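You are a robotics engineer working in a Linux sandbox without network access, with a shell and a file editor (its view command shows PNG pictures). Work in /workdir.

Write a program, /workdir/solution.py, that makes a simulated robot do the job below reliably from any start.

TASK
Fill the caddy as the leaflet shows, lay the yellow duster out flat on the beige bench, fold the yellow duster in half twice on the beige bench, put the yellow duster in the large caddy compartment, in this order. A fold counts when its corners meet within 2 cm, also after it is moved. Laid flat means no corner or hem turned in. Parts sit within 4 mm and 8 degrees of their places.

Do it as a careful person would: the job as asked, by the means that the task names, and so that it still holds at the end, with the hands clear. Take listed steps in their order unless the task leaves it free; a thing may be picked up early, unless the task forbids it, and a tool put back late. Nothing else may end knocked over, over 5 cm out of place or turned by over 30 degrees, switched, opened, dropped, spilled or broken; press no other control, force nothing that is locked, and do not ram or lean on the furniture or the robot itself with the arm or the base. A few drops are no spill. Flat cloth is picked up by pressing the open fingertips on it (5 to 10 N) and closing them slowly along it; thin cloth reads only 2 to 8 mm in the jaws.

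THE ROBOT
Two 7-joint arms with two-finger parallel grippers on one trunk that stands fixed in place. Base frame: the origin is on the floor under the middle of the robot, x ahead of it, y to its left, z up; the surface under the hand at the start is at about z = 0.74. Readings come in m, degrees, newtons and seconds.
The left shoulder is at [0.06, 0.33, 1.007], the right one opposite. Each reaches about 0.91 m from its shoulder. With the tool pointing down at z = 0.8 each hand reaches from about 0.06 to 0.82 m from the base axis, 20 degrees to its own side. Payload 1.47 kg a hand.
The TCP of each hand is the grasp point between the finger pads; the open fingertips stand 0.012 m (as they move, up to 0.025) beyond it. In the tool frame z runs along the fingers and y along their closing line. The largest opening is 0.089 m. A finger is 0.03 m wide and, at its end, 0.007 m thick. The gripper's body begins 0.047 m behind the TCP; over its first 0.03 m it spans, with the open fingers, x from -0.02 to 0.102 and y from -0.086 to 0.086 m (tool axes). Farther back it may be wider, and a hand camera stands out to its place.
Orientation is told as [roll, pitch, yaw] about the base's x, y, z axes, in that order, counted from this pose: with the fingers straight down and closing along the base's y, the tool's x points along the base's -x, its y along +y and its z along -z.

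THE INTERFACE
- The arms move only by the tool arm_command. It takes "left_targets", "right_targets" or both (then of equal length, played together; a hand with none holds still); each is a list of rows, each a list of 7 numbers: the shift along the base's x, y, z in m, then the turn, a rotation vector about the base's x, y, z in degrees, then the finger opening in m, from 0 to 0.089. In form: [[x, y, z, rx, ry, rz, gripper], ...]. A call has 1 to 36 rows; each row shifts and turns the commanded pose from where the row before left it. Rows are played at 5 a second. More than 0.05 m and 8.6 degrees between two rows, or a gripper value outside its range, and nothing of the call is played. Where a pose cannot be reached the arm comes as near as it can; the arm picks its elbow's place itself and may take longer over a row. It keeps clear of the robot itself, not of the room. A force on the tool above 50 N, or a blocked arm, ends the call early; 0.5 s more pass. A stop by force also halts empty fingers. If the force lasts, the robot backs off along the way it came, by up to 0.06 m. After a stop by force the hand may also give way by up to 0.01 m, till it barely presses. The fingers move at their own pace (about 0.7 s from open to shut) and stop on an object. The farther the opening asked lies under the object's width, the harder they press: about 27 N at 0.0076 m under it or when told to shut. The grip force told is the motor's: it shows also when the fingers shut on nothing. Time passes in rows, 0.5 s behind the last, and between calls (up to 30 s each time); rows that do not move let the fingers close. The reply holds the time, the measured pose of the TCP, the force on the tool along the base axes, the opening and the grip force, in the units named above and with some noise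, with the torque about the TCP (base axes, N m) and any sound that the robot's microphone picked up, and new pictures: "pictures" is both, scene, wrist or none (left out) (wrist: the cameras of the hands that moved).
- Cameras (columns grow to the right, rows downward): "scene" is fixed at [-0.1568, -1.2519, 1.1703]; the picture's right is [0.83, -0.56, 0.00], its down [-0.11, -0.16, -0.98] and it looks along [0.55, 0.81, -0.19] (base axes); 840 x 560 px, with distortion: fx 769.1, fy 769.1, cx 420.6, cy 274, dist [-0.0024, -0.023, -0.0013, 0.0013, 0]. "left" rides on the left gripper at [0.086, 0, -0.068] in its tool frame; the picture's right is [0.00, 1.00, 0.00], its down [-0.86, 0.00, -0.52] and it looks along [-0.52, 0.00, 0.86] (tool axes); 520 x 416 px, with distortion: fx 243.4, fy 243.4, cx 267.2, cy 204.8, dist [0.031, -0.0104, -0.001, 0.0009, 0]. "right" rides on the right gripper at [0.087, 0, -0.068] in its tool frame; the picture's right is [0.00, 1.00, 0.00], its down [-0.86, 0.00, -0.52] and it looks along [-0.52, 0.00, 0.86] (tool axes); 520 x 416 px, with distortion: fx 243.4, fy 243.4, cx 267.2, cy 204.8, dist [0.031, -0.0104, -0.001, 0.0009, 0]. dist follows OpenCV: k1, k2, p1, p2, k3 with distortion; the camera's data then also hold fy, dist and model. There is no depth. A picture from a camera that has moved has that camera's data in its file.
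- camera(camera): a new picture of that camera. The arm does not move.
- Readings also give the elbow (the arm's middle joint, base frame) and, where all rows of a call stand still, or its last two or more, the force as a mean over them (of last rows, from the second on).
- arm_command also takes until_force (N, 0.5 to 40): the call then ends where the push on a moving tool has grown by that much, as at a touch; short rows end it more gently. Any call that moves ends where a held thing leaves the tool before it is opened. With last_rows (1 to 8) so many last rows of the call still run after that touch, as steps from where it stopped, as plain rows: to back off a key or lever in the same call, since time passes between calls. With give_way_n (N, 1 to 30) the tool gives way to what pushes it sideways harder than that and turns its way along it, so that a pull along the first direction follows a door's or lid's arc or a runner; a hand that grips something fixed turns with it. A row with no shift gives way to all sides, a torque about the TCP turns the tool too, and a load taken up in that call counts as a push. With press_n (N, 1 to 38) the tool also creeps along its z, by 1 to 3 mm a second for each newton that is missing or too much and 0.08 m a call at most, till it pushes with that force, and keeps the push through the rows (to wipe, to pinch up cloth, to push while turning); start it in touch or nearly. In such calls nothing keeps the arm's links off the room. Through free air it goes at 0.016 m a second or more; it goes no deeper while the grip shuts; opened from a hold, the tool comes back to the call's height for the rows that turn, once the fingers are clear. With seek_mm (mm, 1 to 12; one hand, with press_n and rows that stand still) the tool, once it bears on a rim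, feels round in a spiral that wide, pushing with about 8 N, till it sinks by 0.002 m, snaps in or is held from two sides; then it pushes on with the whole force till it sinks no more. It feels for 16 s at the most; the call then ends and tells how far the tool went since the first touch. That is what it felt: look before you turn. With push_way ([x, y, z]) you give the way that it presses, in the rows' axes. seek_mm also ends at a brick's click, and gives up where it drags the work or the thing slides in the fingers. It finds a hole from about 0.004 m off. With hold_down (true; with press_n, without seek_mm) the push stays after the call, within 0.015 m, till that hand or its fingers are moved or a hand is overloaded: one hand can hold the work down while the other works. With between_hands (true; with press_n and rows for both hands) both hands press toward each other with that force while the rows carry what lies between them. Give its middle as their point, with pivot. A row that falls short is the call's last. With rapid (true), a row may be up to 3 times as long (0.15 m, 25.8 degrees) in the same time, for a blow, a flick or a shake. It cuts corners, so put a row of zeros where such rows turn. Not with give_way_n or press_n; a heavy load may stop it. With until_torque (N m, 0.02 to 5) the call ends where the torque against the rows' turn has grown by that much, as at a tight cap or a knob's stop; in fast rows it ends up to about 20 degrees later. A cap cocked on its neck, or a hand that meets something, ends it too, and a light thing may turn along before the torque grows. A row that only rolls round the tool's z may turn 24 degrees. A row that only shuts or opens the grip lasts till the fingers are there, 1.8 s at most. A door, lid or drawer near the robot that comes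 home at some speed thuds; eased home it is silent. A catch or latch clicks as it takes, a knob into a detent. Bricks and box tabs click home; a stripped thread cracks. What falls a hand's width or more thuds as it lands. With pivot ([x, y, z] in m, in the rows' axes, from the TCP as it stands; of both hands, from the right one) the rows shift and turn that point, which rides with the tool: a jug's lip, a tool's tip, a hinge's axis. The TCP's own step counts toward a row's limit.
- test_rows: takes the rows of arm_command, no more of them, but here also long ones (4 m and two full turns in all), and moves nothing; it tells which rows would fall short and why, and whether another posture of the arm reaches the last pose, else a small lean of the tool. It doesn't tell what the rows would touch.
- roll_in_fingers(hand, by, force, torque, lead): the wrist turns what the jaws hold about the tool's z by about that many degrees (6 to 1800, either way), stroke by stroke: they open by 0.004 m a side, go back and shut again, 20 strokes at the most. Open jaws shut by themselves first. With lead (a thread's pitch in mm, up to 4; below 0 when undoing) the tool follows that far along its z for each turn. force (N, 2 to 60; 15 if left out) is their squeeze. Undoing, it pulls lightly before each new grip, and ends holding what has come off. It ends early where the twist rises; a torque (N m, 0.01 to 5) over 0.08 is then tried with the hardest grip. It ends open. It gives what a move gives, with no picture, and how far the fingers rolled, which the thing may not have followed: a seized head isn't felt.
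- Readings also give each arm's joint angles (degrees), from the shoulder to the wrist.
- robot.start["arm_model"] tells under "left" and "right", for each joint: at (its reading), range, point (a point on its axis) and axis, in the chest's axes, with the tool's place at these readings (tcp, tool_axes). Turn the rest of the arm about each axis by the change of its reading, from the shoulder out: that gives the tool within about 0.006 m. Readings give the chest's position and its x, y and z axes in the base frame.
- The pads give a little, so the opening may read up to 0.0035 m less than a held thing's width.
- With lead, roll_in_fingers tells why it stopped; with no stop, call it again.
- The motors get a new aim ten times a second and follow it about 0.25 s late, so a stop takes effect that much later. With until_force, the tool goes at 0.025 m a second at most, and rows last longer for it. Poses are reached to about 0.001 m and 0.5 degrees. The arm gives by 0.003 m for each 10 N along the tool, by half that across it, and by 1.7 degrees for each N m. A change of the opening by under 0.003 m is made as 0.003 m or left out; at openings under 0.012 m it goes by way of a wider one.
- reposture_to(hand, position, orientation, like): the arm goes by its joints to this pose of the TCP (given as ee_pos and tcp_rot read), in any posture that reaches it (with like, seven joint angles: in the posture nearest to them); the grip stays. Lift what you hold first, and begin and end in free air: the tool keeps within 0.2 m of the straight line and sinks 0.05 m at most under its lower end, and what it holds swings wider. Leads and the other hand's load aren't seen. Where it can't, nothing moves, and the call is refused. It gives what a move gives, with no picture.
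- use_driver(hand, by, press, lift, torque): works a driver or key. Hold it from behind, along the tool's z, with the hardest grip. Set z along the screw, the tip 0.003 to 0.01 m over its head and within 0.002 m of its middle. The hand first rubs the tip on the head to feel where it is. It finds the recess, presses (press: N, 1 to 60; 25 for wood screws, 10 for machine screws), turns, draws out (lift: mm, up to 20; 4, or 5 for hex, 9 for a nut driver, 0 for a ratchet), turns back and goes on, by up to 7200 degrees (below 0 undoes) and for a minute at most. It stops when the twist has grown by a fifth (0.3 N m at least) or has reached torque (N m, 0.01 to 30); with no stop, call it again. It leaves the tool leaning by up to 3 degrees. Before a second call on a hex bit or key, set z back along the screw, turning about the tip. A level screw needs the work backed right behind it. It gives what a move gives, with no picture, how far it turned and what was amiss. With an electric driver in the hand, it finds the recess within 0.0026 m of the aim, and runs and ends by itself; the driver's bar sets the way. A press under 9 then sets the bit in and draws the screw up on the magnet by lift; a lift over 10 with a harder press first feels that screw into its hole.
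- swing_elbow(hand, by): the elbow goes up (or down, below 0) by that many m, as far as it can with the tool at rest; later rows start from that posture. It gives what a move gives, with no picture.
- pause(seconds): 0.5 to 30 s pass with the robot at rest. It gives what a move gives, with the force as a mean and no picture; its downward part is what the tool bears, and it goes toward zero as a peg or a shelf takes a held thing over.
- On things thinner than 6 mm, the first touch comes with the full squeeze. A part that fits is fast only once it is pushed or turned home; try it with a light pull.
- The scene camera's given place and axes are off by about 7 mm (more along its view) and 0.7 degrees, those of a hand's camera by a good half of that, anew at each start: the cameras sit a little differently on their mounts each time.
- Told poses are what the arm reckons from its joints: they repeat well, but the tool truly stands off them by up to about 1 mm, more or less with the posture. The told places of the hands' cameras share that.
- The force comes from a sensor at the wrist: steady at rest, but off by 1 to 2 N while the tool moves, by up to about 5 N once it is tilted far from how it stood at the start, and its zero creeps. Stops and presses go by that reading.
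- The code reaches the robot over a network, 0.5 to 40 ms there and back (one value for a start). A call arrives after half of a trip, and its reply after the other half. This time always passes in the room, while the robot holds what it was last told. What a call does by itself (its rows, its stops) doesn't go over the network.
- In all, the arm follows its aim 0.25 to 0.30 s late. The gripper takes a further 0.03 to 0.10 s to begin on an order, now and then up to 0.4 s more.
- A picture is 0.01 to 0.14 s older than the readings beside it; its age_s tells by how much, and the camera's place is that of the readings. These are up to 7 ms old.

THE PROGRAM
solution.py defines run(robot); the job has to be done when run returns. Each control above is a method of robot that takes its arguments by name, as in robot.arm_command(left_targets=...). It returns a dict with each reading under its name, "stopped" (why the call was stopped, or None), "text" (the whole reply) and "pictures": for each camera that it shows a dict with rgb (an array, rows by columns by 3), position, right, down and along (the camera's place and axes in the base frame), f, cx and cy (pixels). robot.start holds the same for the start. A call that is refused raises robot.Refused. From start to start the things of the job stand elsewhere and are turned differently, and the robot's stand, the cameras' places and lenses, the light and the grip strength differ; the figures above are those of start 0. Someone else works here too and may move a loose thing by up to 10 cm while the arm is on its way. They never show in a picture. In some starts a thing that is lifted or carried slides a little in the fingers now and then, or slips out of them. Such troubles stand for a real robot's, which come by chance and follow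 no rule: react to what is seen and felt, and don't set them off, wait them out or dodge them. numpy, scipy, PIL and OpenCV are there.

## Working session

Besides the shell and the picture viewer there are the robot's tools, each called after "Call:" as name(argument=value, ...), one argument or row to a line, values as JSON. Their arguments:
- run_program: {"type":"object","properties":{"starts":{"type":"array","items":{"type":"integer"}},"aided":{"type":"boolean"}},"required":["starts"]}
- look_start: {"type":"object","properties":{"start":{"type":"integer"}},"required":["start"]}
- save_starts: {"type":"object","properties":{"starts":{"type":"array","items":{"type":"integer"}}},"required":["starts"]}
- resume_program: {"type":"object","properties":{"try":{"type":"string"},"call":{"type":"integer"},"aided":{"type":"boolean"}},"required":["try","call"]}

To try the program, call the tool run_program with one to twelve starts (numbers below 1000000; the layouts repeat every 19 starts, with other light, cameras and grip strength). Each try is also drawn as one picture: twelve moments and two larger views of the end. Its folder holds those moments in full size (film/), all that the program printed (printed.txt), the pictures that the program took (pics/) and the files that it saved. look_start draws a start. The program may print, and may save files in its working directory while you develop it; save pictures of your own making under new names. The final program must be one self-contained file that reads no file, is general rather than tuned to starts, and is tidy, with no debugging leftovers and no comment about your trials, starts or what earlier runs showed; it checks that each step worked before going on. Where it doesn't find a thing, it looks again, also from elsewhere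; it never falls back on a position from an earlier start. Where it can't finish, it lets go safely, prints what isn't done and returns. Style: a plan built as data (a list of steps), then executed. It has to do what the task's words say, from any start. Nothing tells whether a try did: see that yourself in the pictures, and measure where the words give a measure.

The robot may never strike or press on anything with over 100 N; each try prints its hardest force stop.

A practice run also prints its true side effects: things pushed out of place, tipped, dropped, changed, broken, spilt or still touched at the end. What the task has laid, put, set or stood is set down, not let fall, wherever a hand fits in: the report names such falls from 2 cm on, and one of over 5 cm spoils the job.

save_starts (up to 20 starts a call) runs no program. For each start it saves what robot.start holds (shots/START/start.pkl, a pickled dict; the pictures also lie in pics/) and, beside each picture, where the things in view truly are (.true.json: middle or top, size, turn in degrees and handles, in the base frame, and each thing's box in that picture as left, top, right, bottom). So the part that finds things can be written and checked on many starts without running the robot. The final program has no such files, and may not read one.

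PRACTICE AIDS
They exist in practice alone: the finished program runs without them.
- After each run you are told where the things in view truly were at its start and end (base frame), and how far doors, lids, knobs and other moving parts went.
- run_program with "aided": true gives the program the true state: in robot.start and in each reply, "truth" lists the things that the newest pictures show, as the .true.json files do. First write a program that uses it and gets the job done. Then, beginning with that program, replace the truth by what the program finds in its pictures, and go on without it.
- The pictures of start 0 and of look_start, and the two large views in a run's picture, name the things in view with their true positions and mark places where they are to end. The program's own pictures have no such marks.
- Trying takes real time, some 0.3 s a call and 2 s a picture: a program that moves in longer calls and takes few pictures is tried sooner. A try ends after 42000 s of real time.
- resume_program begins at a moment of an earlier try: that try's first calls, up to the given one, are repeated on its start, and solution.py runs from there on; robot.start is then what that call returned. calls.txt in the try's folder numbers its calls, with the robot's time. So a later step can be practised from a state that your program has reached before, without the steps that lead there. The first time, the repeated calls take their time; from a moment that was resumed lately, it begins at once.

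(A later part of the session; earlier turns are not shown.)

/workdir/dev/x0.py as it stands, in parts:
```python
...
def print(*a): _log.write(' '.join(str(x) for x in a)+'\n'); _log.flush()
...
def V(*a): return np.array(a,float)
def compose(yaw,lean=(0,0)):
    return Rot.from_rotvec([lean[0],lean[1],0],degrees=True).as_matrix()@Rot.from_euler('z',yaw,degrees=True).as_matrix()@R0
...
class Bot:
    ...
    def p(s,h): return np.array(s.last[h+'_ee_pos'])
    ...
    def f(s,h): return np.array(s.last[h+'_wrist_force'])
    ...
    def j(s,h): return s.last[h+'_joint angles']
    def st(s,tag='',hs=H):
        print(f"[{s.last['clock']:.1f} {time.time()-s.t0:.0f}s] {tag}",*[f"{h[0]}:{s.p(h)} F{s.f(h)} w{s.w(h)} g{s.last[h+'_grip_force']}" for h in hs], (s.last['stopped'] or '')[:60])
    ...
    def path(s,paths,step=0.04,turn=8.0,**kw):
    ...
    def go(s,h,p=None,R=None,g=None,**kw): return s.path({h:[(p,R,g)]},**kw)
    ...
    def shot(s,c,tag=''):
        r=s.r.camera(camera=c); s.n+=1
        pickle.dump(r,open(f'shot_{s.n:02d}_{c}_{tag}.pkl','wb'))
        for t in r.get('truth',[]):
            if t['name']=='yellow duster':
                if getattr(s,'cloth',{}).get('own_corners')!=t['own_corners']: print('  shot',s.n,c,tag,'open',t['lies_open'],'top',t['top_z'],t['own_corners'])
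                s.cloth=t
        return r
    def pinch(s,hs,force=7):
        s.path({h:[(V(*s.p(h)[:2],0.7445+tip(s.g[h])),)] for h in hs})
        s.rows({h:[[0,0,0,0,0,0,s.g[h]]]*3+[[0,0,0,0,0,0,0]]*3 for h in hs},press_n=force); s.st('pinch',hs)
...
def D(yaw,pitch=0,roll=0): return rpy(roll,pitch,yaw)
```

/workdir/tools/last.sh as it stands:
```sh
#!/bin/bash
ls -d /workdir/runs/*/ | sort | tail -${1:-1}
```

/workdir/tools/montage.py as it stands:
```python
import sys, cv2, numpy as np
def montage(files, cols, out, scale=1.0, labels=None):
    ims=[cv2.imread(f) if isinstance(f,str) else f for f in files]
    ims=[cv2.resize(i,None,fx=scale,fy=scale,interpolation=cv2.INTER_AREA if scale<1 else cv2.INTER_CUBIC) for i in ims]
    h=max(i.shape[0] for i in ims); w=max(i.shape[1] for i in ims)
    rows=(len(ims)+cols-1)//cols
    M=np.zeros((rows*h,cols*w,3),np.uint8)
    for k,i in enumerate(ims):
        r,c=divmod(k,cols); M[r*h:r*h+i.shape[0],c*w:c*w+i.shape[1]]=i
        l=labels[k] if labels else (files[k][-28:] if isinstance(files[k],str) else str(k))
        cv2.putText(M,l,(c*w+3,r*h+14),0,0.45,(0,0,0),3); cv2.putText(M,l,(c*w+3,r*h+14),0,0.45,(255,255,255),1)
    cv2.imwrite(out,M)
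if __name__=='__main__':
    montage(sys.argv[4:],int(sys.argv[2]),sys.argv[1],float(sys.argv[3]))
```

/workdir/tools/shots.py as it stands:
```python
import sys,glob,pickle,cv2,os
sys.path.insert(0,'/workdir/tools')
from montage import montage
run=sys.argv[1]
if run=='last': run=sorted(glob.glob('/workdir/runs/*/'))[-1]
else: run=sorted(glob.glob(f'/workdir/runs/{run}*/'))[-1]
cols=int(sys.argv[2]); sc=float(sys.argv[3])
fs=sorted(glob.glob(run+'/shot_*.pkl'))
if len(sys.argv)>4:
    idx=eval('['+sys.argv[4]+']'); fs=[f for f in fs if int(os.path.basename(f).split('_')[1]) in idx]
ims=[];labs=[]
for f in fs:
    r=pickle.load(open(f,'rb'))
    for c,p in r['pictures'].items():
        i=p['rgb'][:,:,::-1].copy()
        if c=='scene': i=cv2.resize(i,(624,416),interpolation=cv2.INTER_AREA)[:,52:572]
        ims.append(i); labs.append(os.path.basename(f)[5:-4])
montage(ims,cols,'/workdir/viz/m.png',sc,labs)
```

View /workdir/viz/m.png

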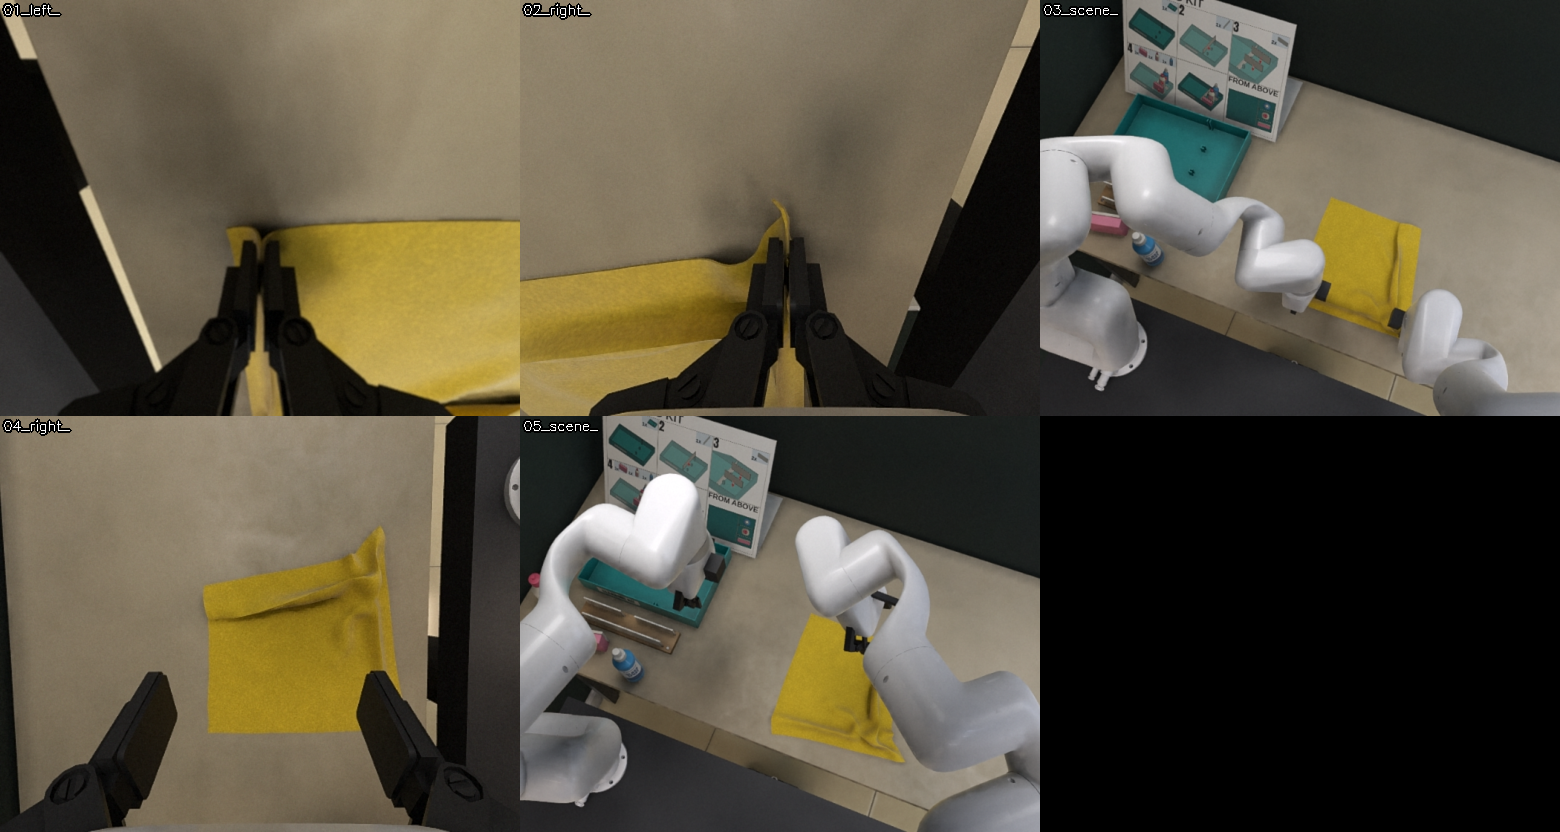

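```bash
cd /workdir; tail -3 runs/008_start1/calls.txt; cat >> dev/x0.py <<'E'
def U(a): return V(math.cos(math.radians(a)),math.sin(math.radians(a)),0)
def ang(v): return math.degrees(math.atan2(v[1],v[0]))
def unit(v): v=np.array(v,float).copy(); v[2]=0; return v/np.linalg.norm(v)
def at(p,z): return V(p[0],p[1],z)
def stretch(b,lim=1.0):
    for i in range(14):
        u=unit(b.p('left')-b.p('right'))
        T=(b.f('right')-b.f('left'))@u/2
        if T>lim: break
        b.path({'left':[(b.p('left')+u*0.003,)],'right':[(b.p('right')-u*0.003,)]})
    b.st(f'stretched {np.linalg.norm(b.p("left")-b.p("right")):.3f}')
def view(b,c):
    b.path({'left':[(at(b.p('left'),1.0),),([0.40,0.25,1.05],)],'right':[(at(b.p('right'),1.0),),([c[0],c[1]-0.03,1.0],D(90,31),0.089)]})
    b.go('right',g=0.0)
    b.shot('right'); b.shot('scene')
E
cat > dev/e.py <<'E'
def run(robot):
    b=Bot(robot); b.shot('right')
    C=np.array(b.cloth['own_corners']); A,B=C[0],C[3]
    u=unit(A-B); n=V(-u[1],u[0],0); y=ang(u)+180
    pl=A-u*0.018-n*0.033; pr=B+u*0.018-n*0.033
    b.path({'left':[(at(pl+V(0,0.15,0),1.0),D(y),0.05),(at(pl,0.9),),(at(pl,0.79),)],'right':[(at(pr-V(0,0.15,0),1.0),D(y),0.05),(at(pr,0.9),),(at(pr,0.79),)]}); b.st()
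    print(b.j('left'),b.j('right'))
    b.pinch(H)
    b.shot('left'); b.shot('right')
    b.path({h:[(b.p(h)+V(0,0,0.1),)] for h in H},step=0.02); b.st('lift')
    r=np.linalg.norm(pl-pr)/2-0.005; c0=(b.p('left')+b.p('right'))/2; c1=V(0.58,-0.08,1.07); a0=ang(u)
    P=[(c0+(c1-c0)*t,a0+(90-a0)*t) for t in np.linspace(0,1,7)[1:]]
    b.path({'left':[(c+U(a)*r,D(a+180)) for c,a in P],'right':[(c-U(a)*r,D(a+180)) for c,a in P]},step=0.02); b.st('hang')
    stretch(b)
    b.shot('scene')
    yl,yr=b.p('left')[1],b.p('right')[1]
    P=[(0.60,1.06,-20),(0.60,1.02,-20),(0.45,0.87,0),(0.36,0.80,0),(0.30,0.770,0)]
    b.path({'left':[([x,yl,z],compose(-90,(0,a))) for x,z,a in P],'right':[([x,yr,z],compose(-90,(0,a))) for x,z,a in P]},step=0.02); b.st('laid')
    print(b.j('left'),b.j('right'))
    b.shot('left'); b.shot('scene')
    b.path({h:[(None,None,0.05),(None,None,0.05),(None,None,0.05),(b.p(h)+V(0,0,0.05),None,0.05)] for h in H}); b.st('released')
    view(b,[0.42,-0.08])
E
cat dev/x0.py dev/e.py > solution.py
```

```text
27 41.5 s arm_command
28 41.5 s camera
29 41.5 s camera
```

Call:
resume_program(
  try="008_start1",
  call=29,
  aided=true,
)

```text
start 1: the program ran to its end; ended at 81 s after 21 calls; force stops 0; side effects: none; picture: runs/009_start1/film.png
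truly, at the start (base frame, m): caddy middle [0.52, 0.41, 0.765], turned -90.0 degrees; long divider middle [0.344, 0.41, 0.765], turned -90.0 degrees; short divider middle [0.379, 0.476, 0.765], turned -90.0 degrees; short divider middle [0.379, 0.344, 0.765], turned -90.0 degrees; glass spray bottle middle [0.267, 0.348, 0.816], turned -33.0 degrees; cream cleaner bottle middle [0.355, 0.6, 0.811], turned -24.0 degrees; pink sponge middle [0.293, 0.475, 0.77], turned -78.0 degrees; yellow duster middle [0.482, -0.068, 0.754], its own corners [[0.515, 0.018, 0.741], [0.594, -0.031, 0.745], [0.425, -0.22, 0.741], [0.361, 0.004, 0.741]], 40% lying open; beige bench top [0.53, -0.28, 0.74], turned -90.0 degrees; large caddy compartment top [0.52, 0.464, 0.743], turned -90.0 degrees; leaflet middle [0.734, 0.41, 0.873], turned -90.0 degrees
truly, at the end (base frame, m): caddy middle [0.52, 0.41, 0.765], turned -90.0 degrees; long divider middle [0.344, 0.41, 0.765], turned -90.0 degrees; short divider middle [0.379, 0.476, 0.765], turned -90.0 degrees; short divider middle [0.379, 0.344, 0.765], turned -90.0 degrees; glass spray bottle middle [0.267, 0.348, 0.816], turned -33.0 degrees; cream cleaner bottle middle [0.355, 0.6, 0.811], turned -24.0 degrees; pink sponge middle [0.293, 0.475, 0.77], turned -78.0 degrees; yellow duster middle [0.404, -0.081, 0.743], its own corners [[0.321, 0.068, 0.741], [0.551, 0.067, 0.741], [0.55, -0.236, 0.743], [0.255, -0.216, 0.741]], 89% lying open; beige bench top [0.53, -0.28, 0.74], turned -90.0 degrees; leaflet middle [0.734, 0.41, 0.873], turned -90.0 degrees
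```

```bash
cd /workdir; cat $(tools/last.sh)/log.txt | cut -c1-250; python3 tools/shots.py last 4 0.8 
```

```text
  shot 1 right  open 0.76 top 0.772 [[0.551, 0.021, 0.741], [0.552, -0.201, 0.741], [0.296, -0.284, 0.743], [0.249, 0.004, 0.741]]
[47.1 3s]  l:[ 0.5351 -0.0112  0.7908] F[ 0.  -0.1  0.1] w0.05 g0.1 r:[ 0.2682 -0.0276  0.7902] F[-0.2 -0.3  0.2] w0.0496 g0.0 
[10.7, 38.5, 29.5, 98.6, -23.9, 49.3, 53.9] [34.0, 1.0, 21.4, 150.2, -1.1, 28.8, 52.9]
[54.6 25s] pinch l:[ 0.5363 -0.0133  0.7656] F[ 0.1 -0.4  7. ] w0.0028 g21.0 r:[ 0.2694 -0.0258  0.7665] F[0.7 0.3 5.6] w0.0041 g2.6 
  shot 2 left  open 0.73 top 0.762 [[0.556, 0.001, 0.741], [0.562, -0.181, 0.741], [0.272, -0.268, 0.741], [0.25, -0.009, 0.741]]
MOVE left [ 0.5363 -0.0133  0.8656] [-0.0016  0.0015 -0.0057] None [] [10.1, 32.0, 31.2, 96.4, -19.2, 57.1, 51.1]
MOVE right [ 0.2694 -0.0258  0.8665] [-0.0011 -0.0015 -0.0036] None [] [34.3, -11.2, 21.3, 146.9, 5.8, 43.5, 47.6]
[57.0 36s] lift l:[ 0.5347 -0.0118  0.8599] F[ 0.2  0.2 -0.2] w0.0028 g21.2 r:[ 0.2683 -0.0273  0.8629] F[-0.3  0.1 -0.4] w0.0028 g20.6 
[62.3 55s] hang l:[0.5803 0.0484 1.0703] F[ 0.1 -0.2  0. ] w0.0028 g20.6 r:[ 0.5803 -0.2085  1.0703] F[-0.2  0.2 -0.2] w0.0028 g20.9 
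[65.3 66s] stretched 0.279 l:[0.579  0.0598 1.0706] F[ 0.  -2.4 -0.3] w0.0028 g20.7 r:[ 0.5801 -0.2189  1.0698] F[ 0.   2.8 -0.2] w0.0028 g20.9 
  shot 4 scene  open 0.07 top 1.064 [[0.574, 0.072, 1.027], [0.58, 0.07, 0.799], [0.601, -0.229, 0.796], [0.571, -0.238, 1.027]]
[71.1 88s] laid l:[0.3021 0.0591 0.7712] F[ 0.  -3.7  0.5] w0.0024 g20.9 r:[ 0.3005 -0.2202  0.7708] F[0.5 3.8 0.6] w0.0024 g21.1 
[24.7, 4.1, 22.9, 151.4, -4.5, 24.6, 141.8] [26.3, -13.1, -2.1, 170.7, -2.0, 22.1, -63.8]
  shot 5 left  open 0.86 top 0.769 [[0.321, 0.07, 0.741], [0.551, 0.067, 0.741], [0.551, -0.236, 0.742], [0.282, -0.234, 0.741]]
[73.3 93s] released l:[0.3001 0.0606 0.8201] F[-0.2 -0.2 -0.2] w0.05 g0.1 r:[ 0.2997 -0.2201  0.8207] F[-0.1 -0.3  0. ] w0.0496 g0.2 
  shot 7 right  open 0.89 top 0.769 [[0.321, 0.068, 0.741], [0.551, 0.067, 0.741], [0.55, -0.236, 0.743], [0.255, -0.216, 0.741]]
```

View /workdir/viz/m.png

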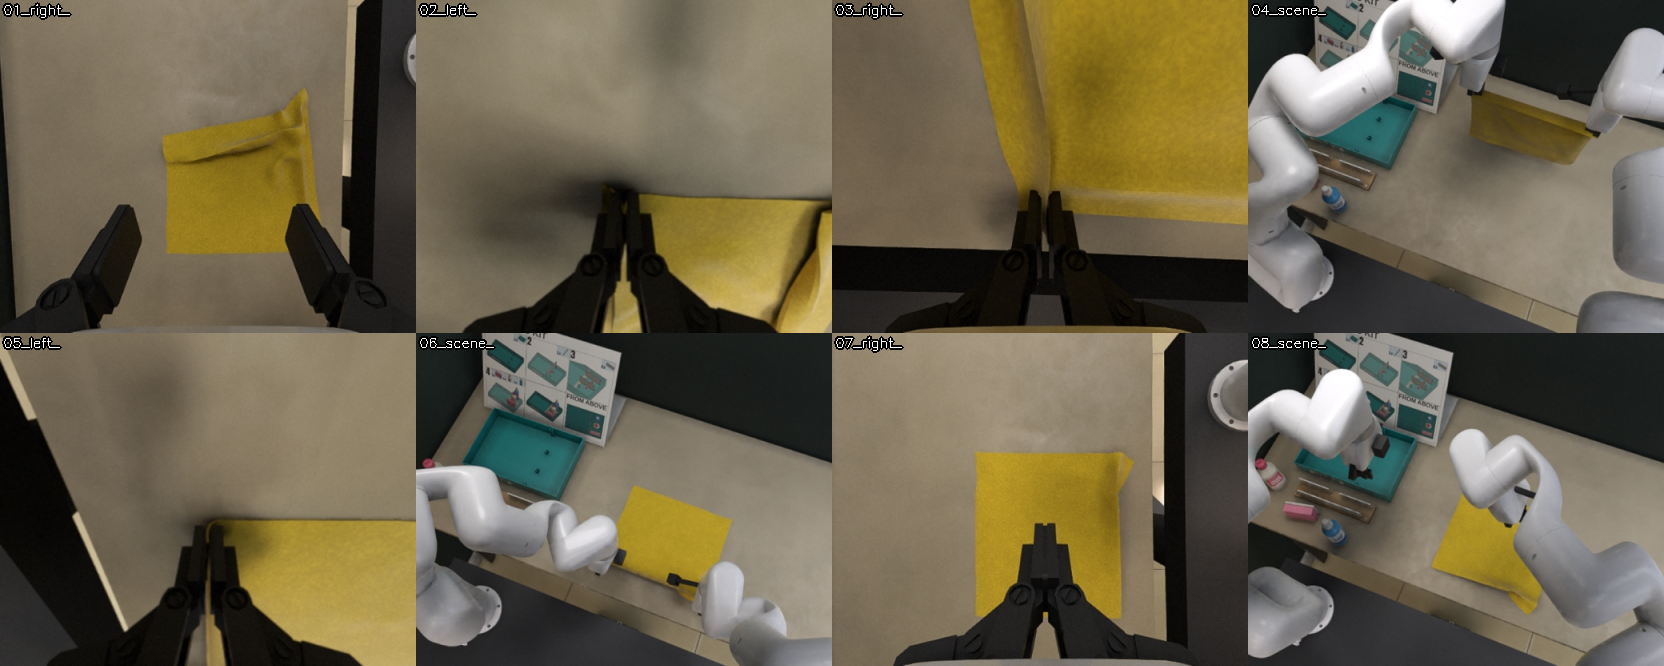

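```bash
cd /workdir; tail -1 runs/009_start1/calls.txt; cat > dev/e.py <<'E'
def run(robot):
    b=Bot(robot); b.shot('right')
    C=np.array(b.cloth['own_corners']); A,B=C[1],C[2]
    u=unit(A-B); n=V(u[1],-u[0],0); y=ang(u)
    pl=A-u*0.018-n*0.021; pr=B+u*0.018-n*0.021
    b.path({'left':[(at(pl,0.95),D(y+180),0.05),(at(pl,0.79),)],'right':[(at(pr,0.95),D(y),0.05),(at(pr,0.79),)]}); b.st()
    b.pinch(H)
    b.shot('left'); b.shot('right')
    b.path({h:[(b.p(h)+V(-0.02,0,0.1),)] for h in H},step=0.02); b.st('lift')
    b.shot('left'); b.shot('right')
    b.path({h:[(V(0.33,b.p(h)[1],1.07),)] for h in H},step=0.02); b.st('hang')
    stretch(b,0.5)
    b.shot('scene')
    yl,yr=b.p('left')[1],b.p('right')[1]
    P=[(0.30,1.02),(0.45,0.88),(0.54,0.81),(0.585,0.785),(0.58,0.768)]
    b.path({'left':[([x,yl,z],) for x,z in P],'right':[([x,yr,z],) for x,z in P]},step=0.02); b.st('laid')
    b.shot('left'); b.shot('right'); b.shot('scene')
    b.path({h:[(None,None,0.05),(None,None,0.05),(None,None,0.05),(b.p(h)+V(0,0,0.05),None,0.05)] for h in H}); b.st('released')
    view(b,[0.45,-0.04])
E
cat dev/x0.py dev/e.py > solution.py
```

```text
50 80.8 s camera
```

Call:
resume_program(
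  try="009_start1",
  call=50,
  aided=true,
)

```text
start 1: the program ran to its end; ended at 106 s after 21 calls; force stops 0; side effects: none; picture: runs/010_start1/film.png
truly, at the start (base frame, m): caddy middle [0.52, 0.41, 0.765], turned -90.0 degrees; long divider middle [0.344, 0.41, 0.765], turned -90.0 degrees; short divider middle [0.379, 0.476, 0.765], turned -90.0 degrees; short divider middle [0.379, 0.344, 0.765], turned -90.0 degrees; glass spray bottle middle [0.267, 0.348, 0.816], turned -33.0 degrees; cream cleaner bottle middle [0.355, 0.6, 0.811], turned -24.0 degrees; pink sponge middle [0.293, 0.475, 0.77], turned -78.0 degrees; yellow duster middle [0.482, -0.068, 0.754], its own corners [[0.515, 0.018, 0.741], [0.594, -0.031, 0.745], [0.425, -0.22, 0.741], [0.361, 0.004, 0.741]], 40% lying open; beige bench top [0.53, -0.28, 0.74], turned -90.0 degrees; large caddy compartment top [0.52, 0.464, 0.743], turned -90.0 degrees; leaflet middle [0.734, 0.41, 0.873], turned -90.0 degrees
truly, at the end (base frame, m): caddy middle [0.52, 0.41, 0.765], turned -90.0 degrees; long divider middle [0.344, 0.41, 0.765], turned -90.0 degrees; short divider middle [0.379, 0.476, 0.765], turned -90.0 degrees; short divider middle [0.379, 0.344, 0.765], turned -90.0 degrees; glass spray bottle middle [0.267, 0.348, 0.816], turned -33.0 degrees; cream cleaner bottle middle [0.355, 0.6, 0.811], turned -24.0 degrees; pink sponge middle [0.293, 0.475, 0.77], turned -78.0 degrees; yellow duster middle [0.469, -0.08, 0.742], its own corners [[0.359, 0.069, 0.741], [0.612, 0.07, 0.741], [0.617, -0.234, 0.745], [0.361, -0.231, 0.741]], 92% lying open; beige bench top [0.53, -0.28, 0.74], turned -90.0 degrees; leaflet middle [0.734, 0.41, 0.873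], turned -90.0 degrees
```

```bash
cd /workdir; cat $(tools/last.sh)/log.txt | cut -c1-200; python3 tools/shots.py last 5 0.7 2,3,4,5,6,7,8,9,10,11
```

```text
  shot 1 right  open 0.89 top 0.769 [[0.321, 0.068, 0.741], [0.551, 0.067, 0.741], [0.55, -0.236, 0.743], [0.255, -0.216, 0.741]]
[83.6 2s]  l:[0.5303 0.0488 0.7907] F[ 0.2 -0.1  0.5] w0.05 g0.1 r:[ 0.5296 -0.2178  0.7911] F[0.2 0.2 0.2] w0.0496 g0.0 
[87.3 14s] pinch l:[0.5316 0.0476 0.7657] F[ 0.4 -1.   5.5] w0.0028 g21.0 r:[ 0.5306 -0.2171  0.7664] F[-0.2  0.8  6.7] w0.0024 g21.3 
  shot 2 left  open 0.83 top 0.761 [[0.326, 0.068, 0.741], [0.532, 0.066, 0.743], [0.531, -0.234, 0.741], [0.27, -0.222, 0.741]]
MOVE left [0.5116 0.0476 0.8657] [-0.0018  0.001  -0.0035] None [] [20.5, 18.5, 12.4, 111.8, -5.0, 49.9, 125.0]
MOVE right [ 0.5106 -0.2171  0.8664] [-0.0024 -0.0009 -0.0046] None [] [-13.2, 7.5, 27.5, 127.5, -4.6, 45.9, 107.7]
[89.1 23s] lift l:[0.5098 0.0486 0.8622] F[-0.1 -0.2 -0.1] w0.0028 g21.2 r:[ 0.5082 -0.218   0.8618] F[ 0.1  0.3 -0.6] w0.0024 g20.6 
  shot 4 left  open 0.72 top 0.857 [[0.328, 0.067, 0.741], [0.51, 0.067, 0.839], [0.508, -0.235, 0.837], [0.289, -0.224, 0.741]]
[92.5 38s] hang l:[0.3303 0.0488 1.0686] F[-0.2 -0.3 -0.4] w0.0028 g20.4 r:[ 0.3308 -0.2177  1.0708] F[ 0.1  0.3 -0.5] w0.0024 g20.9 
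[93.2 41s] stretched 0.271 l:[0.3307 0.0514 1.0685] F[ 0.3 -1.6 -0.5] w0.0028 g21.0 r:[ 0.3307 -0.22    1.0709] F[ 0.1  1.3 -0.3] w0.0024 g21.2 
  shot 6 scene  open 0.08 top 1.064 [[0.345, 0.068, 0.779], [0.331, 0.07, 1.045], [0.331, -0.238, 1.046], [0.328, -0.229, 0.777]]
[98.7 65s] laid l:[0.5802 0.0514 0.7683] F[-0.3 -1.5 -0.3] w0.0024 g20.7 r:[ 0.5802 -0.2207  0.7678] F[0.  1.5 0. ] w0.0024 g20.9 
  shot 7 left  open 0.82 top 0.763 [[0.359, 0.069, 0.741], [0.581, 0.07, 0.745], [0.58, -0.238, 0.743], [0.361, -0.231, 0.741]]
[100.9 72s] released l:[0.5799 0.0519 0.8188] F[ 0.2 -0.3 -0.1] w0.05 g0.1 r:[ 0.5795 -0.2201  0.818 ] F[-0.3  0.  -0.2] w0.05 g0.0 
  shot 10 right  open 0.92 top 0.756 [[0.359, 0.069, 0.741], [0.612, 0.07, 0.741], [0.617, -0.234, 0.745], [0.361, -0.231, 0.741]]
```

View /workdir/viz/m.png

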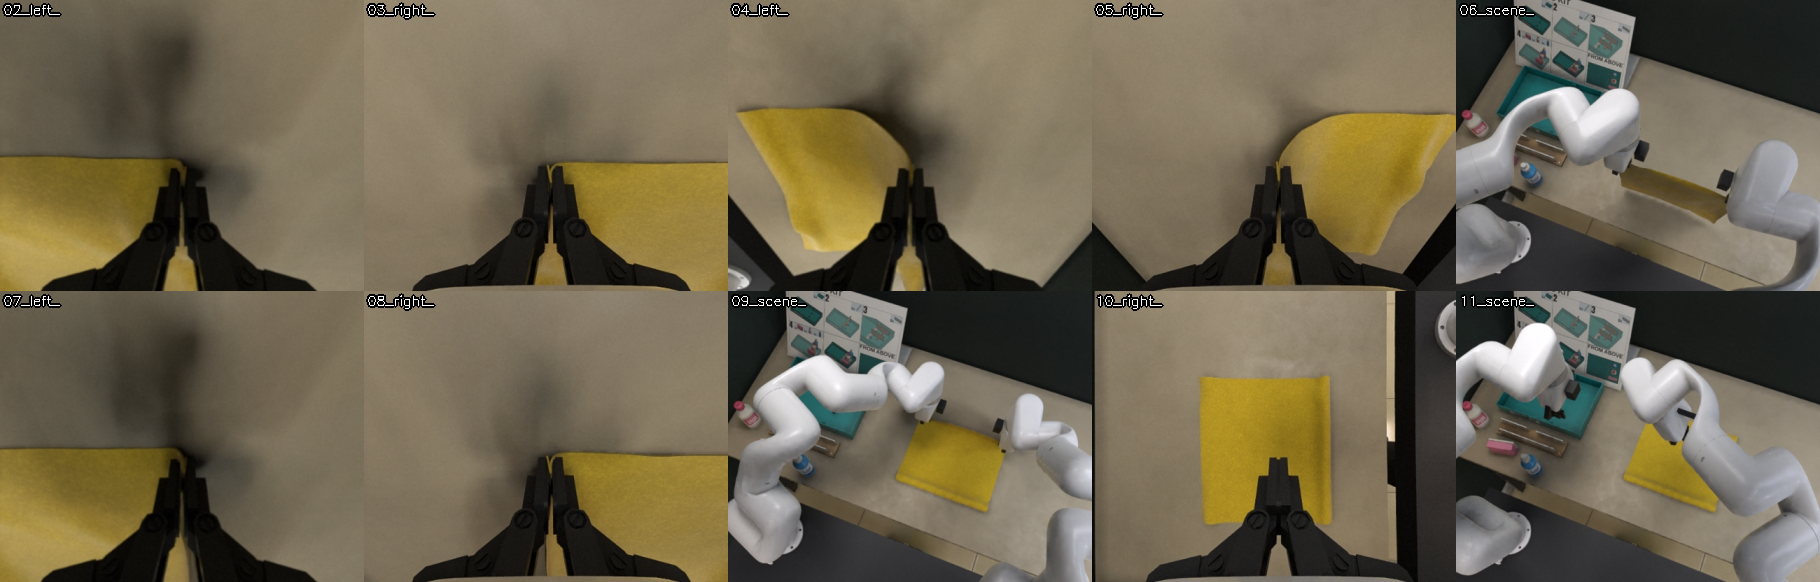

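```bash
cd /workdir; grep -n '93.2' runs/010_start1/calls.txt; cat > dev/e.py <<'E'
def release(b,hs,g=0.05,up=0.05):
    b.path({h:[(None,None,g),(None,None,g),(None,None,g),(b.p(h)+V(0,0,up),None,g)] for h in hs}); b.st('released',hs)
def run(robot):
    b=Bot(robot)
    yl,yr=b.p('left')[1],b.p('right')[1]
    b.path({'left':[([0.27,yl,1.06],)],'right':[([0.27,yr,1.06],)]},step=0.02); robot.pause(seconds=1)
    P=[(0.31,1.035),(0.45,0.88),(0.53,0.81),(0.565,0.785),(0.57,0.768)]
    b.path({'left':[([x,yl,z],) for x,z in P],'right':[([x,yr,z],) for x,z in P]},step=0.02); b.st('laid')
    release(b,H)
    view(b,[0.45,-0.04]); b.st('FLAT')
    C=np.array(b.cloth['own_corners'])
    A,B=(C[0]+C[1])/2,(C[2]+C[3])/2
    u=unit(A-B); y=ang(u)
    pl=A-u*0.018; pr=B+u*0.018
    b.path({'left':[(at(pl,0.95),D(y+180),0.05),(at(pl,0.79),)],'right':[(at(pr,0.95),D(y),0.05),(at(pr,0.79),)]}); b.st()
    b.pinch(H)
    b.shot('left')
    b.path({h:[(at(b.p(h),0.93),)] for h in H},step=0.015); b.st('lift')
    b.shot('left'); b.shot('right'); b.shot('scene')
    b.path({h:[(b.p(h)+V(-0.03,0,0),)] for h in H},step=0.015); robot.pause(seconds=1); b.st('lift')
    x0=b.p('left')[0];yl,yr=b.p('left')[1],b.p('right')[1]
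    P=[(x0+0.04,0.905),(x0+0.12,0.83),(x0+0.18,0.785),(x0+0.19,0.769)]
    b.path({'left':[([x,yl,z],) for x,z in P],'right':[([x,yr,z],) for x,z in P]},step=0.015); b.st('laid')
    b.shot('left')
    release(b,H,0.02)
    view(b,[0.52,-0.04])
E
cat dev/x0.py dev/e.py > solution.py
```

```text
61:61 93.2 s arm_command
62:62 93.2 s camera
```

Call:
resume_program(
  try="010_start1",
  call=61,
  aided=true,
)

```text
start 1: the program ran to its end; ended at 138 s after 25 calls; force stops 0; side effects: none; picture: runs/011_start1/film.png
truly, at the start (base frame, m): caddy middle [0.52, 0.41, 0.765], turned -90.0 degrees; long divider middle [0.344, 0.41, 0.765], turned -90.0 degrees; short divider middle [0.379, 0.476, 0.765], turned -90.0 degrees; short divider middle [0.379, 0.344, 0.765], turned -90.0 degrees; glass spray bottle middle [0.267, 0.348, 0.816], turned -33.0 degrees; cream cleaner bottle middle [0.355, 0.6, 0.811], turned -24.0 degrees; pink sponge middle [0.293, 0.475, 0.77], turned -78.0 degrees; yellow duster middle [0.482, -0.068, 0.754], its own corners [[0.515, 0.018, 0.741], [0.594, -0.031, 0.745], [0.425, -0.22, 0.741], [0.361, 0.004, 0.741]], 40% lying open; beige bench top [0.53, -0.28, 0.74], turned -90.0 degrees; large caddy compartment top [0.52, 0.464, 0.743], turned -90.0 degrees; leaflet middle [0.734, 0.41, 0.873], turned -90.0 degrees
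truly, at the end (base frame, m): caddy middle [0.52, 0.41, 0.765], turned -90.0 degrees; long divider middle [0.344, 0.41, 0.765], turned -90.0 degrees; short divider middle [0.379, 0.476, 0.765], turned -90.0 degrees; short divider middle [0.379, 0.344, 0.765], turned -90.0 degrees; glass spray bottle middle [0.267, 0.348, 0.816], turned -33.0 degrees; cream cleaner bottle middle [0.355, 0.6, 0.811], turned -24.0 degrees; pink sponge middle [0.293, 0.475, 0.77], turned -78.0 degrees; yellow duster middle [0.563, -0.08, 0.744], its own corners [[0.517, 0.059, 0.741], [0.518, 0.077, 0.75], [0.491, -0.222, 0.741], [0.49, -0.236, 0.742]], 50% lying open; beige bench top [0.53, -0.28, 0.74], turned -90.0 degrees; leaflet middle [0.734, 0.41, 0.873], turned -90.0 degrees
```

```bash
cd /workdir; cat $(tools/last.sh)/log.txt | cut -c1-200; python3 tools/shots.py last 5 0.7
```

```text
[101.4 26s] laid l:[0.5707 0.0508 0.7682] F[-0.3 -0.9  0.5] w0.0024 g21.1 r:[ 0.5709 -0.2202  0.7685] F[-0.1  0.6  0. ] w0.0024 g21.0 
[103.4 31s] released l:[0.5699 0.052  0.8175] F[-0.2  0.1 -0.5] w0.05 g0.0 r:[ 0.5695 -0.2206  0.8178] F[ 0.1  0.1 -0.3] w0.0496 g0.0 
  shot 1 right  open 0.94 top 0.758 [[0.342, 0.069, 0.741], [0.601, 0.07, 0.741], [0.604, -0.235, 0.744], [0.303, -0.226, 0.742]]
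[109.2 36s] FLAT l:[0.401  0.2481 1.0502] F[-0.1  0.1  0. ] w0.05 g0.1 r:[ 0.4507 -0.0696  0.9998] F[-0.1  0.  -0.1] w0.0 g15.5 
[112.7 38s]  l:[0.4701 0.0527 0.7902] F[ 0.2  0.  -0.1] w0.05 g0.1 r:[ 0.4536 -0.2125  0.7905] F[0.1 0.1 0.3] w0.0496 g0.0 
[120.7 58s] pinch l:[0.471  0.0514 0.7658] F[-0.7 -0.1  8. ] w0.0032 g4.7 r:[ 0.4562 -0.2122  0.7665] F[-0.2  0.3  5.9] w0.0032 g2.8 
  shot 3 left  open 0.81 top 0.763 [[0.363, 0.068, 0.741], [0.582, 0.071, 0.741], [0.588, -0.236, 0.741], [0.327, -0.231, 0.742]]
MOVE left [0.471  0.0514 0.93  ] [-0.0012  0.0011 -0.0047] None [] [18.9, 7.4, 15.8, 115.5, -2.4, 57.4, 122.4]
MOVE right [ 0.4562 -0.2122  0.93  ] [-0.0022 -0.001  -0.0031] None [] [-7.5, -9.3, 23.4, 133.2, 4.3, 55.2, 106.5]
[123.7 68s] lift l:[0.4698 0.0525 0.9253] F[0.1 0.  0.1] w0.0028 g4.3 r:[ 0.454  -0.2132  0.9269] F[ 0.3  0.2 -0.2] w0.0032 g2.1 
  shot 4 left  open 0.11 top 0.92 [[0.459, 0.061, 0.75], [0.464, 0.078, 0.793], [0.444, -0.226, 0.767], [0.442, -0.236, 0.769]]
  shot 5 right  open 0.11 top 0.92 [[0.462, 0.061, 0.75], [0.464, 0.078, 0.793], [0.443, -0.226, 0.767], [0.441, -0.237, 0.769]]
  shot 6 scene  open 0.11 top 0.92 [[0.465, 0.061, 0.75], [0.465, 0.078, 0.793], [0.443, -0.226, 0.767], [0.441, -0.237, 0.769]]
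[124.7 76s] lift l:[0.4397 0.0528 0.9251] F[ 0.   0.2 -0.4] w0.0028 g4.8 r:[ 0.4249 -0.2131  0.9274] F[0.  0.4 0. ] w0.0032 g2.1 
[131.3 89s] laid l:[0.63   0.0523 0.768 ] F[-0.3  0.1  0.8] w0.0032 g4.5 r:[ 0.6293 -0.2127  0.7686] F[-0.2  0.3  1.5] w0.0032 g2.4 
  shot 7 left  open 0.49 top 0.762 [[0.517, 0.062, 0.741], [0.526, 0.079, 0.75], [0.498, -0.223, 0.741], [0.498, -0.237, 0.742]]
[133.1 93s] released l:[0.6292 0.0527 0.8174] F[ 0.1 -0.4 -0.3] w0.02 g0.2 r:[ 0.6285 -0.2122  0.8173] F[ 0.   0.3 -0.2] w0.0204 g0.0 
  shot 8 right  open 0.5 top 0.759 [[0.517, 0.059, 0.741], [0.518, 0.077, 0.75], [0.491, -0.222, 0.741], [0.49, -0.236, 0.742]]
```

View /workdir/viz/m.png

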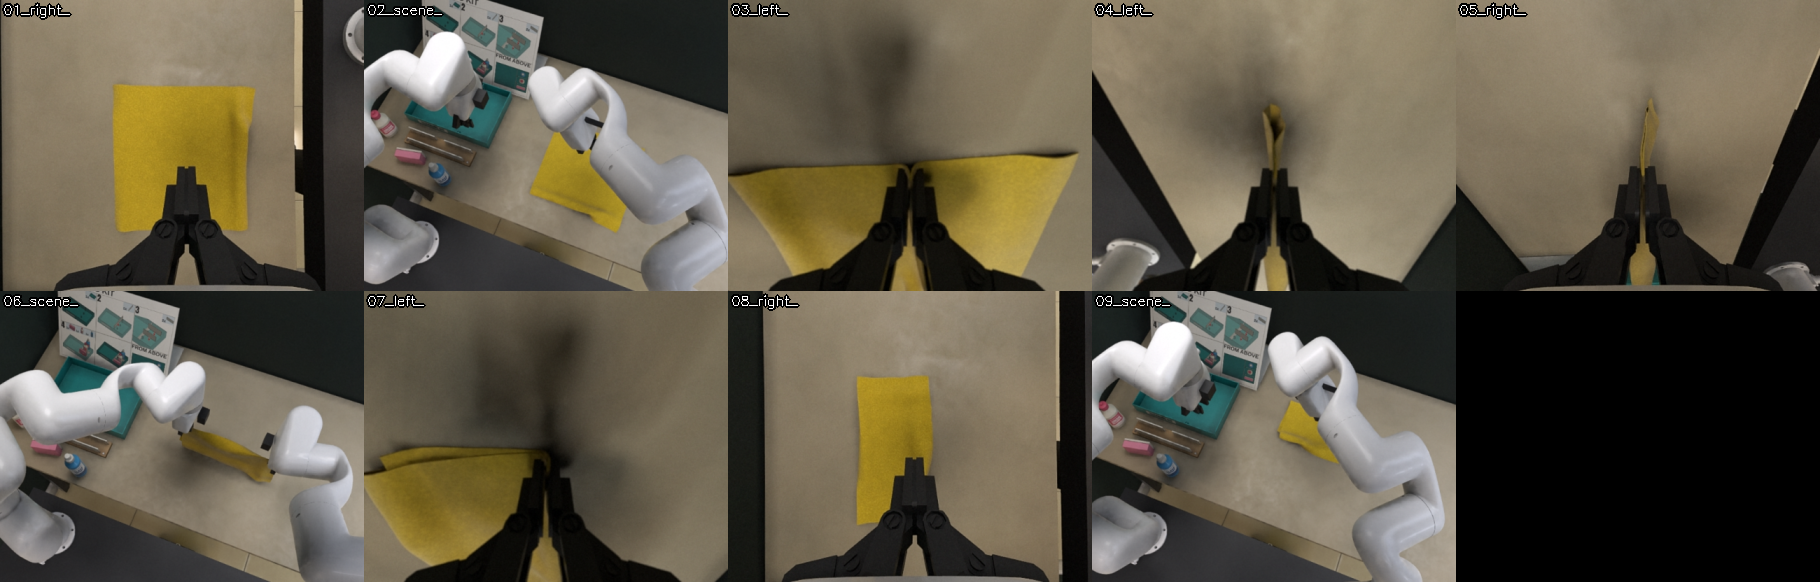

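```bash
cd /workdir; cat >> dev/x0.py <<'E'
def release(b,hs,g=0.05,up=0.05):
    b.path({h:[(None,None,g),(None,None,g),(None,None,g),(b.p(h)+V(0,0,up),None,g)] for h in hs}); b.st('released',hs)
def lay(b,hs,u,L,drag=0.06,zend=0.769,step=0.02):
    """hands start with the hem ~2cm above the bench; L = hanging length below the fingertips"""
    z0=0.765+L
    P=[(0.02,z0+0.005),(0.04,z0-0.012),(0.04+drag,z0-0.022),(0.02+drag+L*0.85,0.765+0.17*L),(0.02+drag+L,zend)]
    b.path({h:[(at(b.p(h)+u*s,z),) for s,z in P] for h in hs},step=step); b.st('laid',hs)
    return P[-1][0]
def gaps(b):
    C=np.array(b.cloth['own_corners']); print('   gaps',[round(float(np.linalg.norm(C[i]-C[j])),3) for i in range(4) for j in range(i)])
E
cat > dev/e.py <<'E'
def run(robot):
    b=Bot(robot)
    yl,yr=b.p('left')[1],b.p('right')[1]
    b.path({'left':[([0.25,yl,1.06],)],'right':[([0.25,yr,1.06],)]},step=0.02); robot.pause(seconds=1)
    lay(b,H,V(1,0,0),0.268)
    release(b,H)
    view(b,[0.47,-0.04]); b.st('FLAT')
    C=np.array(b.cloth['own_corners'])
    A,B=(C[0]+C[1])/2,(C[2]+C[3])/2
    u=unit(A-B); y=ang(u)
    pl=A-u*0.018; pr=B+u*0.018
    b.path({'left':[(at(pl,0.95),D(y+180),0.05),(at(pl,0.79),)],'right':[(at(pr,0.95),D(y),0.05),(at(pr,0.79),)]}); b.st()
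    b.pinch(H)
    b.path({h:[(at(b.p(h)+V(-0.1,0,0),0.925),)] for h in H},step=0.015); b.st('lift')
    robot.pause(seconds=1); b.shot('left')
    lay(b,H,V(1,0,0),0.133,0.04,step=0.015)
    release(b,H,0.02)
    view(b,[0.50,-0.04]); gaps(b); b.st('FOLD1')
    C=np.array(b.cloth['own_corners'])
    A,B=(C[0]+C[1])/2,(C[2]+C[3])/2
    u=unit(A-B); n=V(u[1],-u[0],0); p=(A+B)/2+n*0.072
    h='right'
    b.path({h:[(at(p,0.95),D(ang(n)+180),0.06),(at(p,0.79),)]}); b.st()
    b.pinch([h]); b.shot(h)
    b.path({h:[(at(b.p(h)+V(0,0.0,0),0.925),)]},step=0.015); b.st('lift')
    robot.pause(seconds=1); b.shot(h); b.shot('scene')
    lay(b,[h],-u,0.128,0.04,step=0.015)
    release(b,[h],0.02)
    view(b,p-u*0.1); gaps(b); b.st('FOLD2')
E
cat dev/x0.py dev/e.py > solution.py
```

```text
(no output)
```

Call:
resume_program(
  try="010_start1",
  call=61,
  aided=true,
)

```text
start 1: the program ran to its end; ended at 161 s after 34 calls; force stops 0; side effects: none; picture: runs/012_start1/film.png
truly, at the start (base frame, m): caddy middle [0.52, 0.41, 0.765], turned -90.0 degrees; long divider middle [0.344, 0.41, 0.765], turned -90.0 degrees; short divider middle [0.379, 0.476, 0.765], turned -90.0 degrees; short divider middle [0.379, 0.344, 0.765], turned -90.0 degrees; glass spray bottle middle [0.267, 0.348, 0.816], turned -33.0 degrees; cream cleaner bottle middle [0.355, 0.6, 0.811], turned -24.0 degrees; pink sponge middle [0.293, 0.475, 0.77], turned -78.0 degrees; yellow duster middle [0.482, -0.068, 0.754], its own corners [[0.515, 0.018, 0.741], [0.594, -0.031, 0.745], [0.425, -0.22, 0.741], [0.361, 0.004, 0.741]], 40% lying open; beige bench top [0.53, -0.28, 0.74], turned -90.0 degrees; large caddy compartment top [0.52, 0.464, 0.743], turned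 -90.0 degrees; leaflet middle [0.734, 0.41, 0.873], turned -90.0 degrees
truly, at the end (base frame, m): caddy middle [0.52, 0.41, 0.765], turned -90.0 degrees; long divider middle [0.344, 0.41, 0.765], turned -90.0 degrees; short divider middle [0.379, 0.476, 0.765], turned -90.0 degrees; short divider middle [0.379, 0.344, 0.765], turned -90.0 degrees; glass spray bottle middle [0.267, 0.348, 0.816], turned -33.0 degrees; cream cleaner bottle middle [0.355, 0.6, 0.811], turned -24.0 degrees; pink sponge middle [0.293, 0.475, 0.77], turned -78.0 degrees; yellow duster middle [0.511, -0.211, 0.745], its own corners [[0.436, -0.138, 0.744], [0.443, -0.137, 0.743], [0.438, -0.139, 0.742], [0.435, -0.158, 0.741]], 26% lying open; beige bench top [0.53, -0.28, 0.74], turned -90.0 degrees; leaflet middle [0.734, 0.41, 0.873], turned -90.0 degrees
```

```bash
cd /workdir; cat $(tools/last.sh)/log.txt | cut -c1-200; python3 tools/shots.py last 5 0.7
```

```text
[102.3 26s] laid l:[0.5991 0.0516 0.7689] F[ 0.1 -1.8 -0.2] w0.0024 g21.1 r:[ 0.5988 -0.2207  0.7683] F[0.  1.1 0.1] w0.0024 g21.0 
[104.3 29s] released l:[0.5989 0.0523 0.8181] F[-0.1 -0.2 -0.2] w0.05 g0.0 r:[ 0.5987 -0.2204  0.8182] F[ 0.2  0.1 -0.5] w0.0496 g0.0 
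  shot 1 right  open 1.0 top 0.759 [[0.331, 0.07, 0.741], [0.62, 0.068, 0.742], [0.634, -0.235, 0.743], [0.331, -0.231, 0.742]]
[110.5 34s] FLAT l:[0.4006 0.2493 1.0513] F[-0.2 -0.2  0.1] w0.05 g0.1 r:[ 0.4705 -0.0699  1.0003] F[0.  0.5 0.2] w0.0 g15.9 
[113.2 35s]  l:[0.4756 0.051  0.7894] F[ 0.  -0.2 -0.1] w0.05 g0.0 r:[ 0.4811 -0.2157  0.7898] F[ 0.  -0.1  0. ] w0.0496 g0.1 
[120.7 53s] pinch l:[0.4778 0.0502 0.7657] F[ 0.1 -0.7  6.4] w0.0028 g4.5 r:[ 0.4829 -0.2144  0.7666] F[0.  0.  7.3] w0.0048 g2.9 
MOVE left [0.3778 0.0502 0.925 ] [-0.0031  0.001  -0.0039] None [] [21.8, -6.6, 19.3, 131.8, 2.4, 54.4, 131.0]
MOVE right [ 0.3829 -0.2144  0.925 ] [-0.0018 -0.0007 -0.0035] None [] [-2.9, -23.7, 21.5, 146.3, 10.2, 56.3, 99.7]
[123.8 63s] lift l:[0.3747 0.0512 0.9211] F[ 0.1 -0.1 -0.4] w0.0028 g4.5 r:[ 0.3811 -0.2151  0.9215] F[-0.1  0.  -0.2] w0.0028 g20.4 
  shot 3 left  open 0.09 top 0.915 [[0.373, 0.072, 0.763], [0.375, 0.071, 0.764], [0.393, -0.236, 0.762], [0.38, -0.23, 0.762]]
[129.6 82s] laid l:[0.5681 0.0515 0.7697] F[-0.3 -0.3  0. ] w0.0028 g4.3 r:[ 0.5743 -0.2153  0.7699] F[-0.2  0.   1.2] w0.0028 g21.1 
[131.4 86s] released l:[0.568  0.0512 0.819 ] F[-0.2 -0.4 -0.2] w0.02 g0.2 r:[ 0.5733 -0.215   0.8195] F[ 0.  -0.3 -0.1] w0.0196 g0.1 
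  shot 4 right  open 0.51 top 0.757 [[0.434, 0.069, 0.743], [0.435, 0.065, 0.741], [0.441, -0.238, 0.741], [0.436, -0.231, 0.743]]
   gaps [0.005, 0.307, 0.303, 0.3, 0.296, 0.009]
[135.7 90s] FOLD1 l:[0.4004 0.2496 1.0498] F[-0.2 -0.2 -0.1] w0.02 g0.0 r:[ 0.5001 -0.07    1.0005] F[-0.1 -0.3  0.2] w0.0 g16.0 
[139.5 91s]  l:[0.4002 0.2497 1.0498] F[-0.2 -0.2 -0.3] w0.02 g0.0 r:[ 0.5089 -0.0822  0.7898] F[-0.1  0.3  0.4] w0.0601 g0.0 
[143.9 103s] pinch r:[ 0.5101 -0.0818  0.7668] F[0.2 0.9 7.5] w0.0048 g20.4 
  shot 6 right  open 0.45 top 0.77 [[0.438, 0.049, 0.743], [0.439, 0.046, 0.741], [0.444, -0.219, 0.741], [0.439, -0.212, 0.743]]
MOVE right [ 0.5101 -0.0818  0.925 ] [-0.0016 -0.0019 -0.0047] None [] [-7.1, 13.5, 38.6, 111.4, -10.0, 58.7, 35.3]
[146.7 113s] lift l:[0.4004 0.2497 1.0498] F[-0.1 -0.2 -0.1] w0.02 g0.0 r:[ 0.5085 -0.0837  0.9203] F[-0.2  0.1 -0.5] w0.0048 g20.7 
  shot 7 right  open 0.07 top 0.916 [[0.433, -0.075, 0.768], [0.446, -0.071, 0.76], [0.439, -0.09, 0.759], [0.438, -0.098, 0.766]]
  shot 8 scene  open 0.07 top 0.916 [[0.433, -0.075, 0.768], [0.446, -0.07, 0.76], [0.439, -0.09, 0.759], [0.438, -0.097, 0.766]]
MOVE right [ 0.511  -0.2717  0.769 ] [0.0012 0.0017 0.0035] None [] [-21.7, 19.5, 28.5, 131.4, -17.3, 32.3, 19.1]
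[152.4 131s] laid r:[ 0.5122 -0.27    0.7725] F[-0.7  1.6  7. ] w0.0056 g21.0 
MOVE right [ 0.5122 -0.27    0.8225] [-0.0023 -0.0021 -0.004 ] None [] [-24.3, 12.2, 31.7, 131.2, -10.2, 38.8, 13.9]
[155.5 139s] released r:[ 0.5099 -0.2721  0.8185] F[-0.1 -0.3  0.1] w0.02 g0.0 
  shot 9 right  open 0.26 top 0.76 [[0.436, -0.138, 0.744], [0.443, -0.137, 0.743], [0.438, -0.139, 0.742], [0.435, -0.158, 0.741]]
   gaps [0.007, 0.003, 0.005, 0.02, 0.023, 0.019]
[161.2 143s] FOLD2 l:[0.4005 0.2496 1.0493] F[ 0.1 -0.3 -0.4] w0.02 g0.0 r:[ 0.5101 -0.2119  1.0008] F[-0.2 -0.1  0. ] w0.0 g15.4 
```

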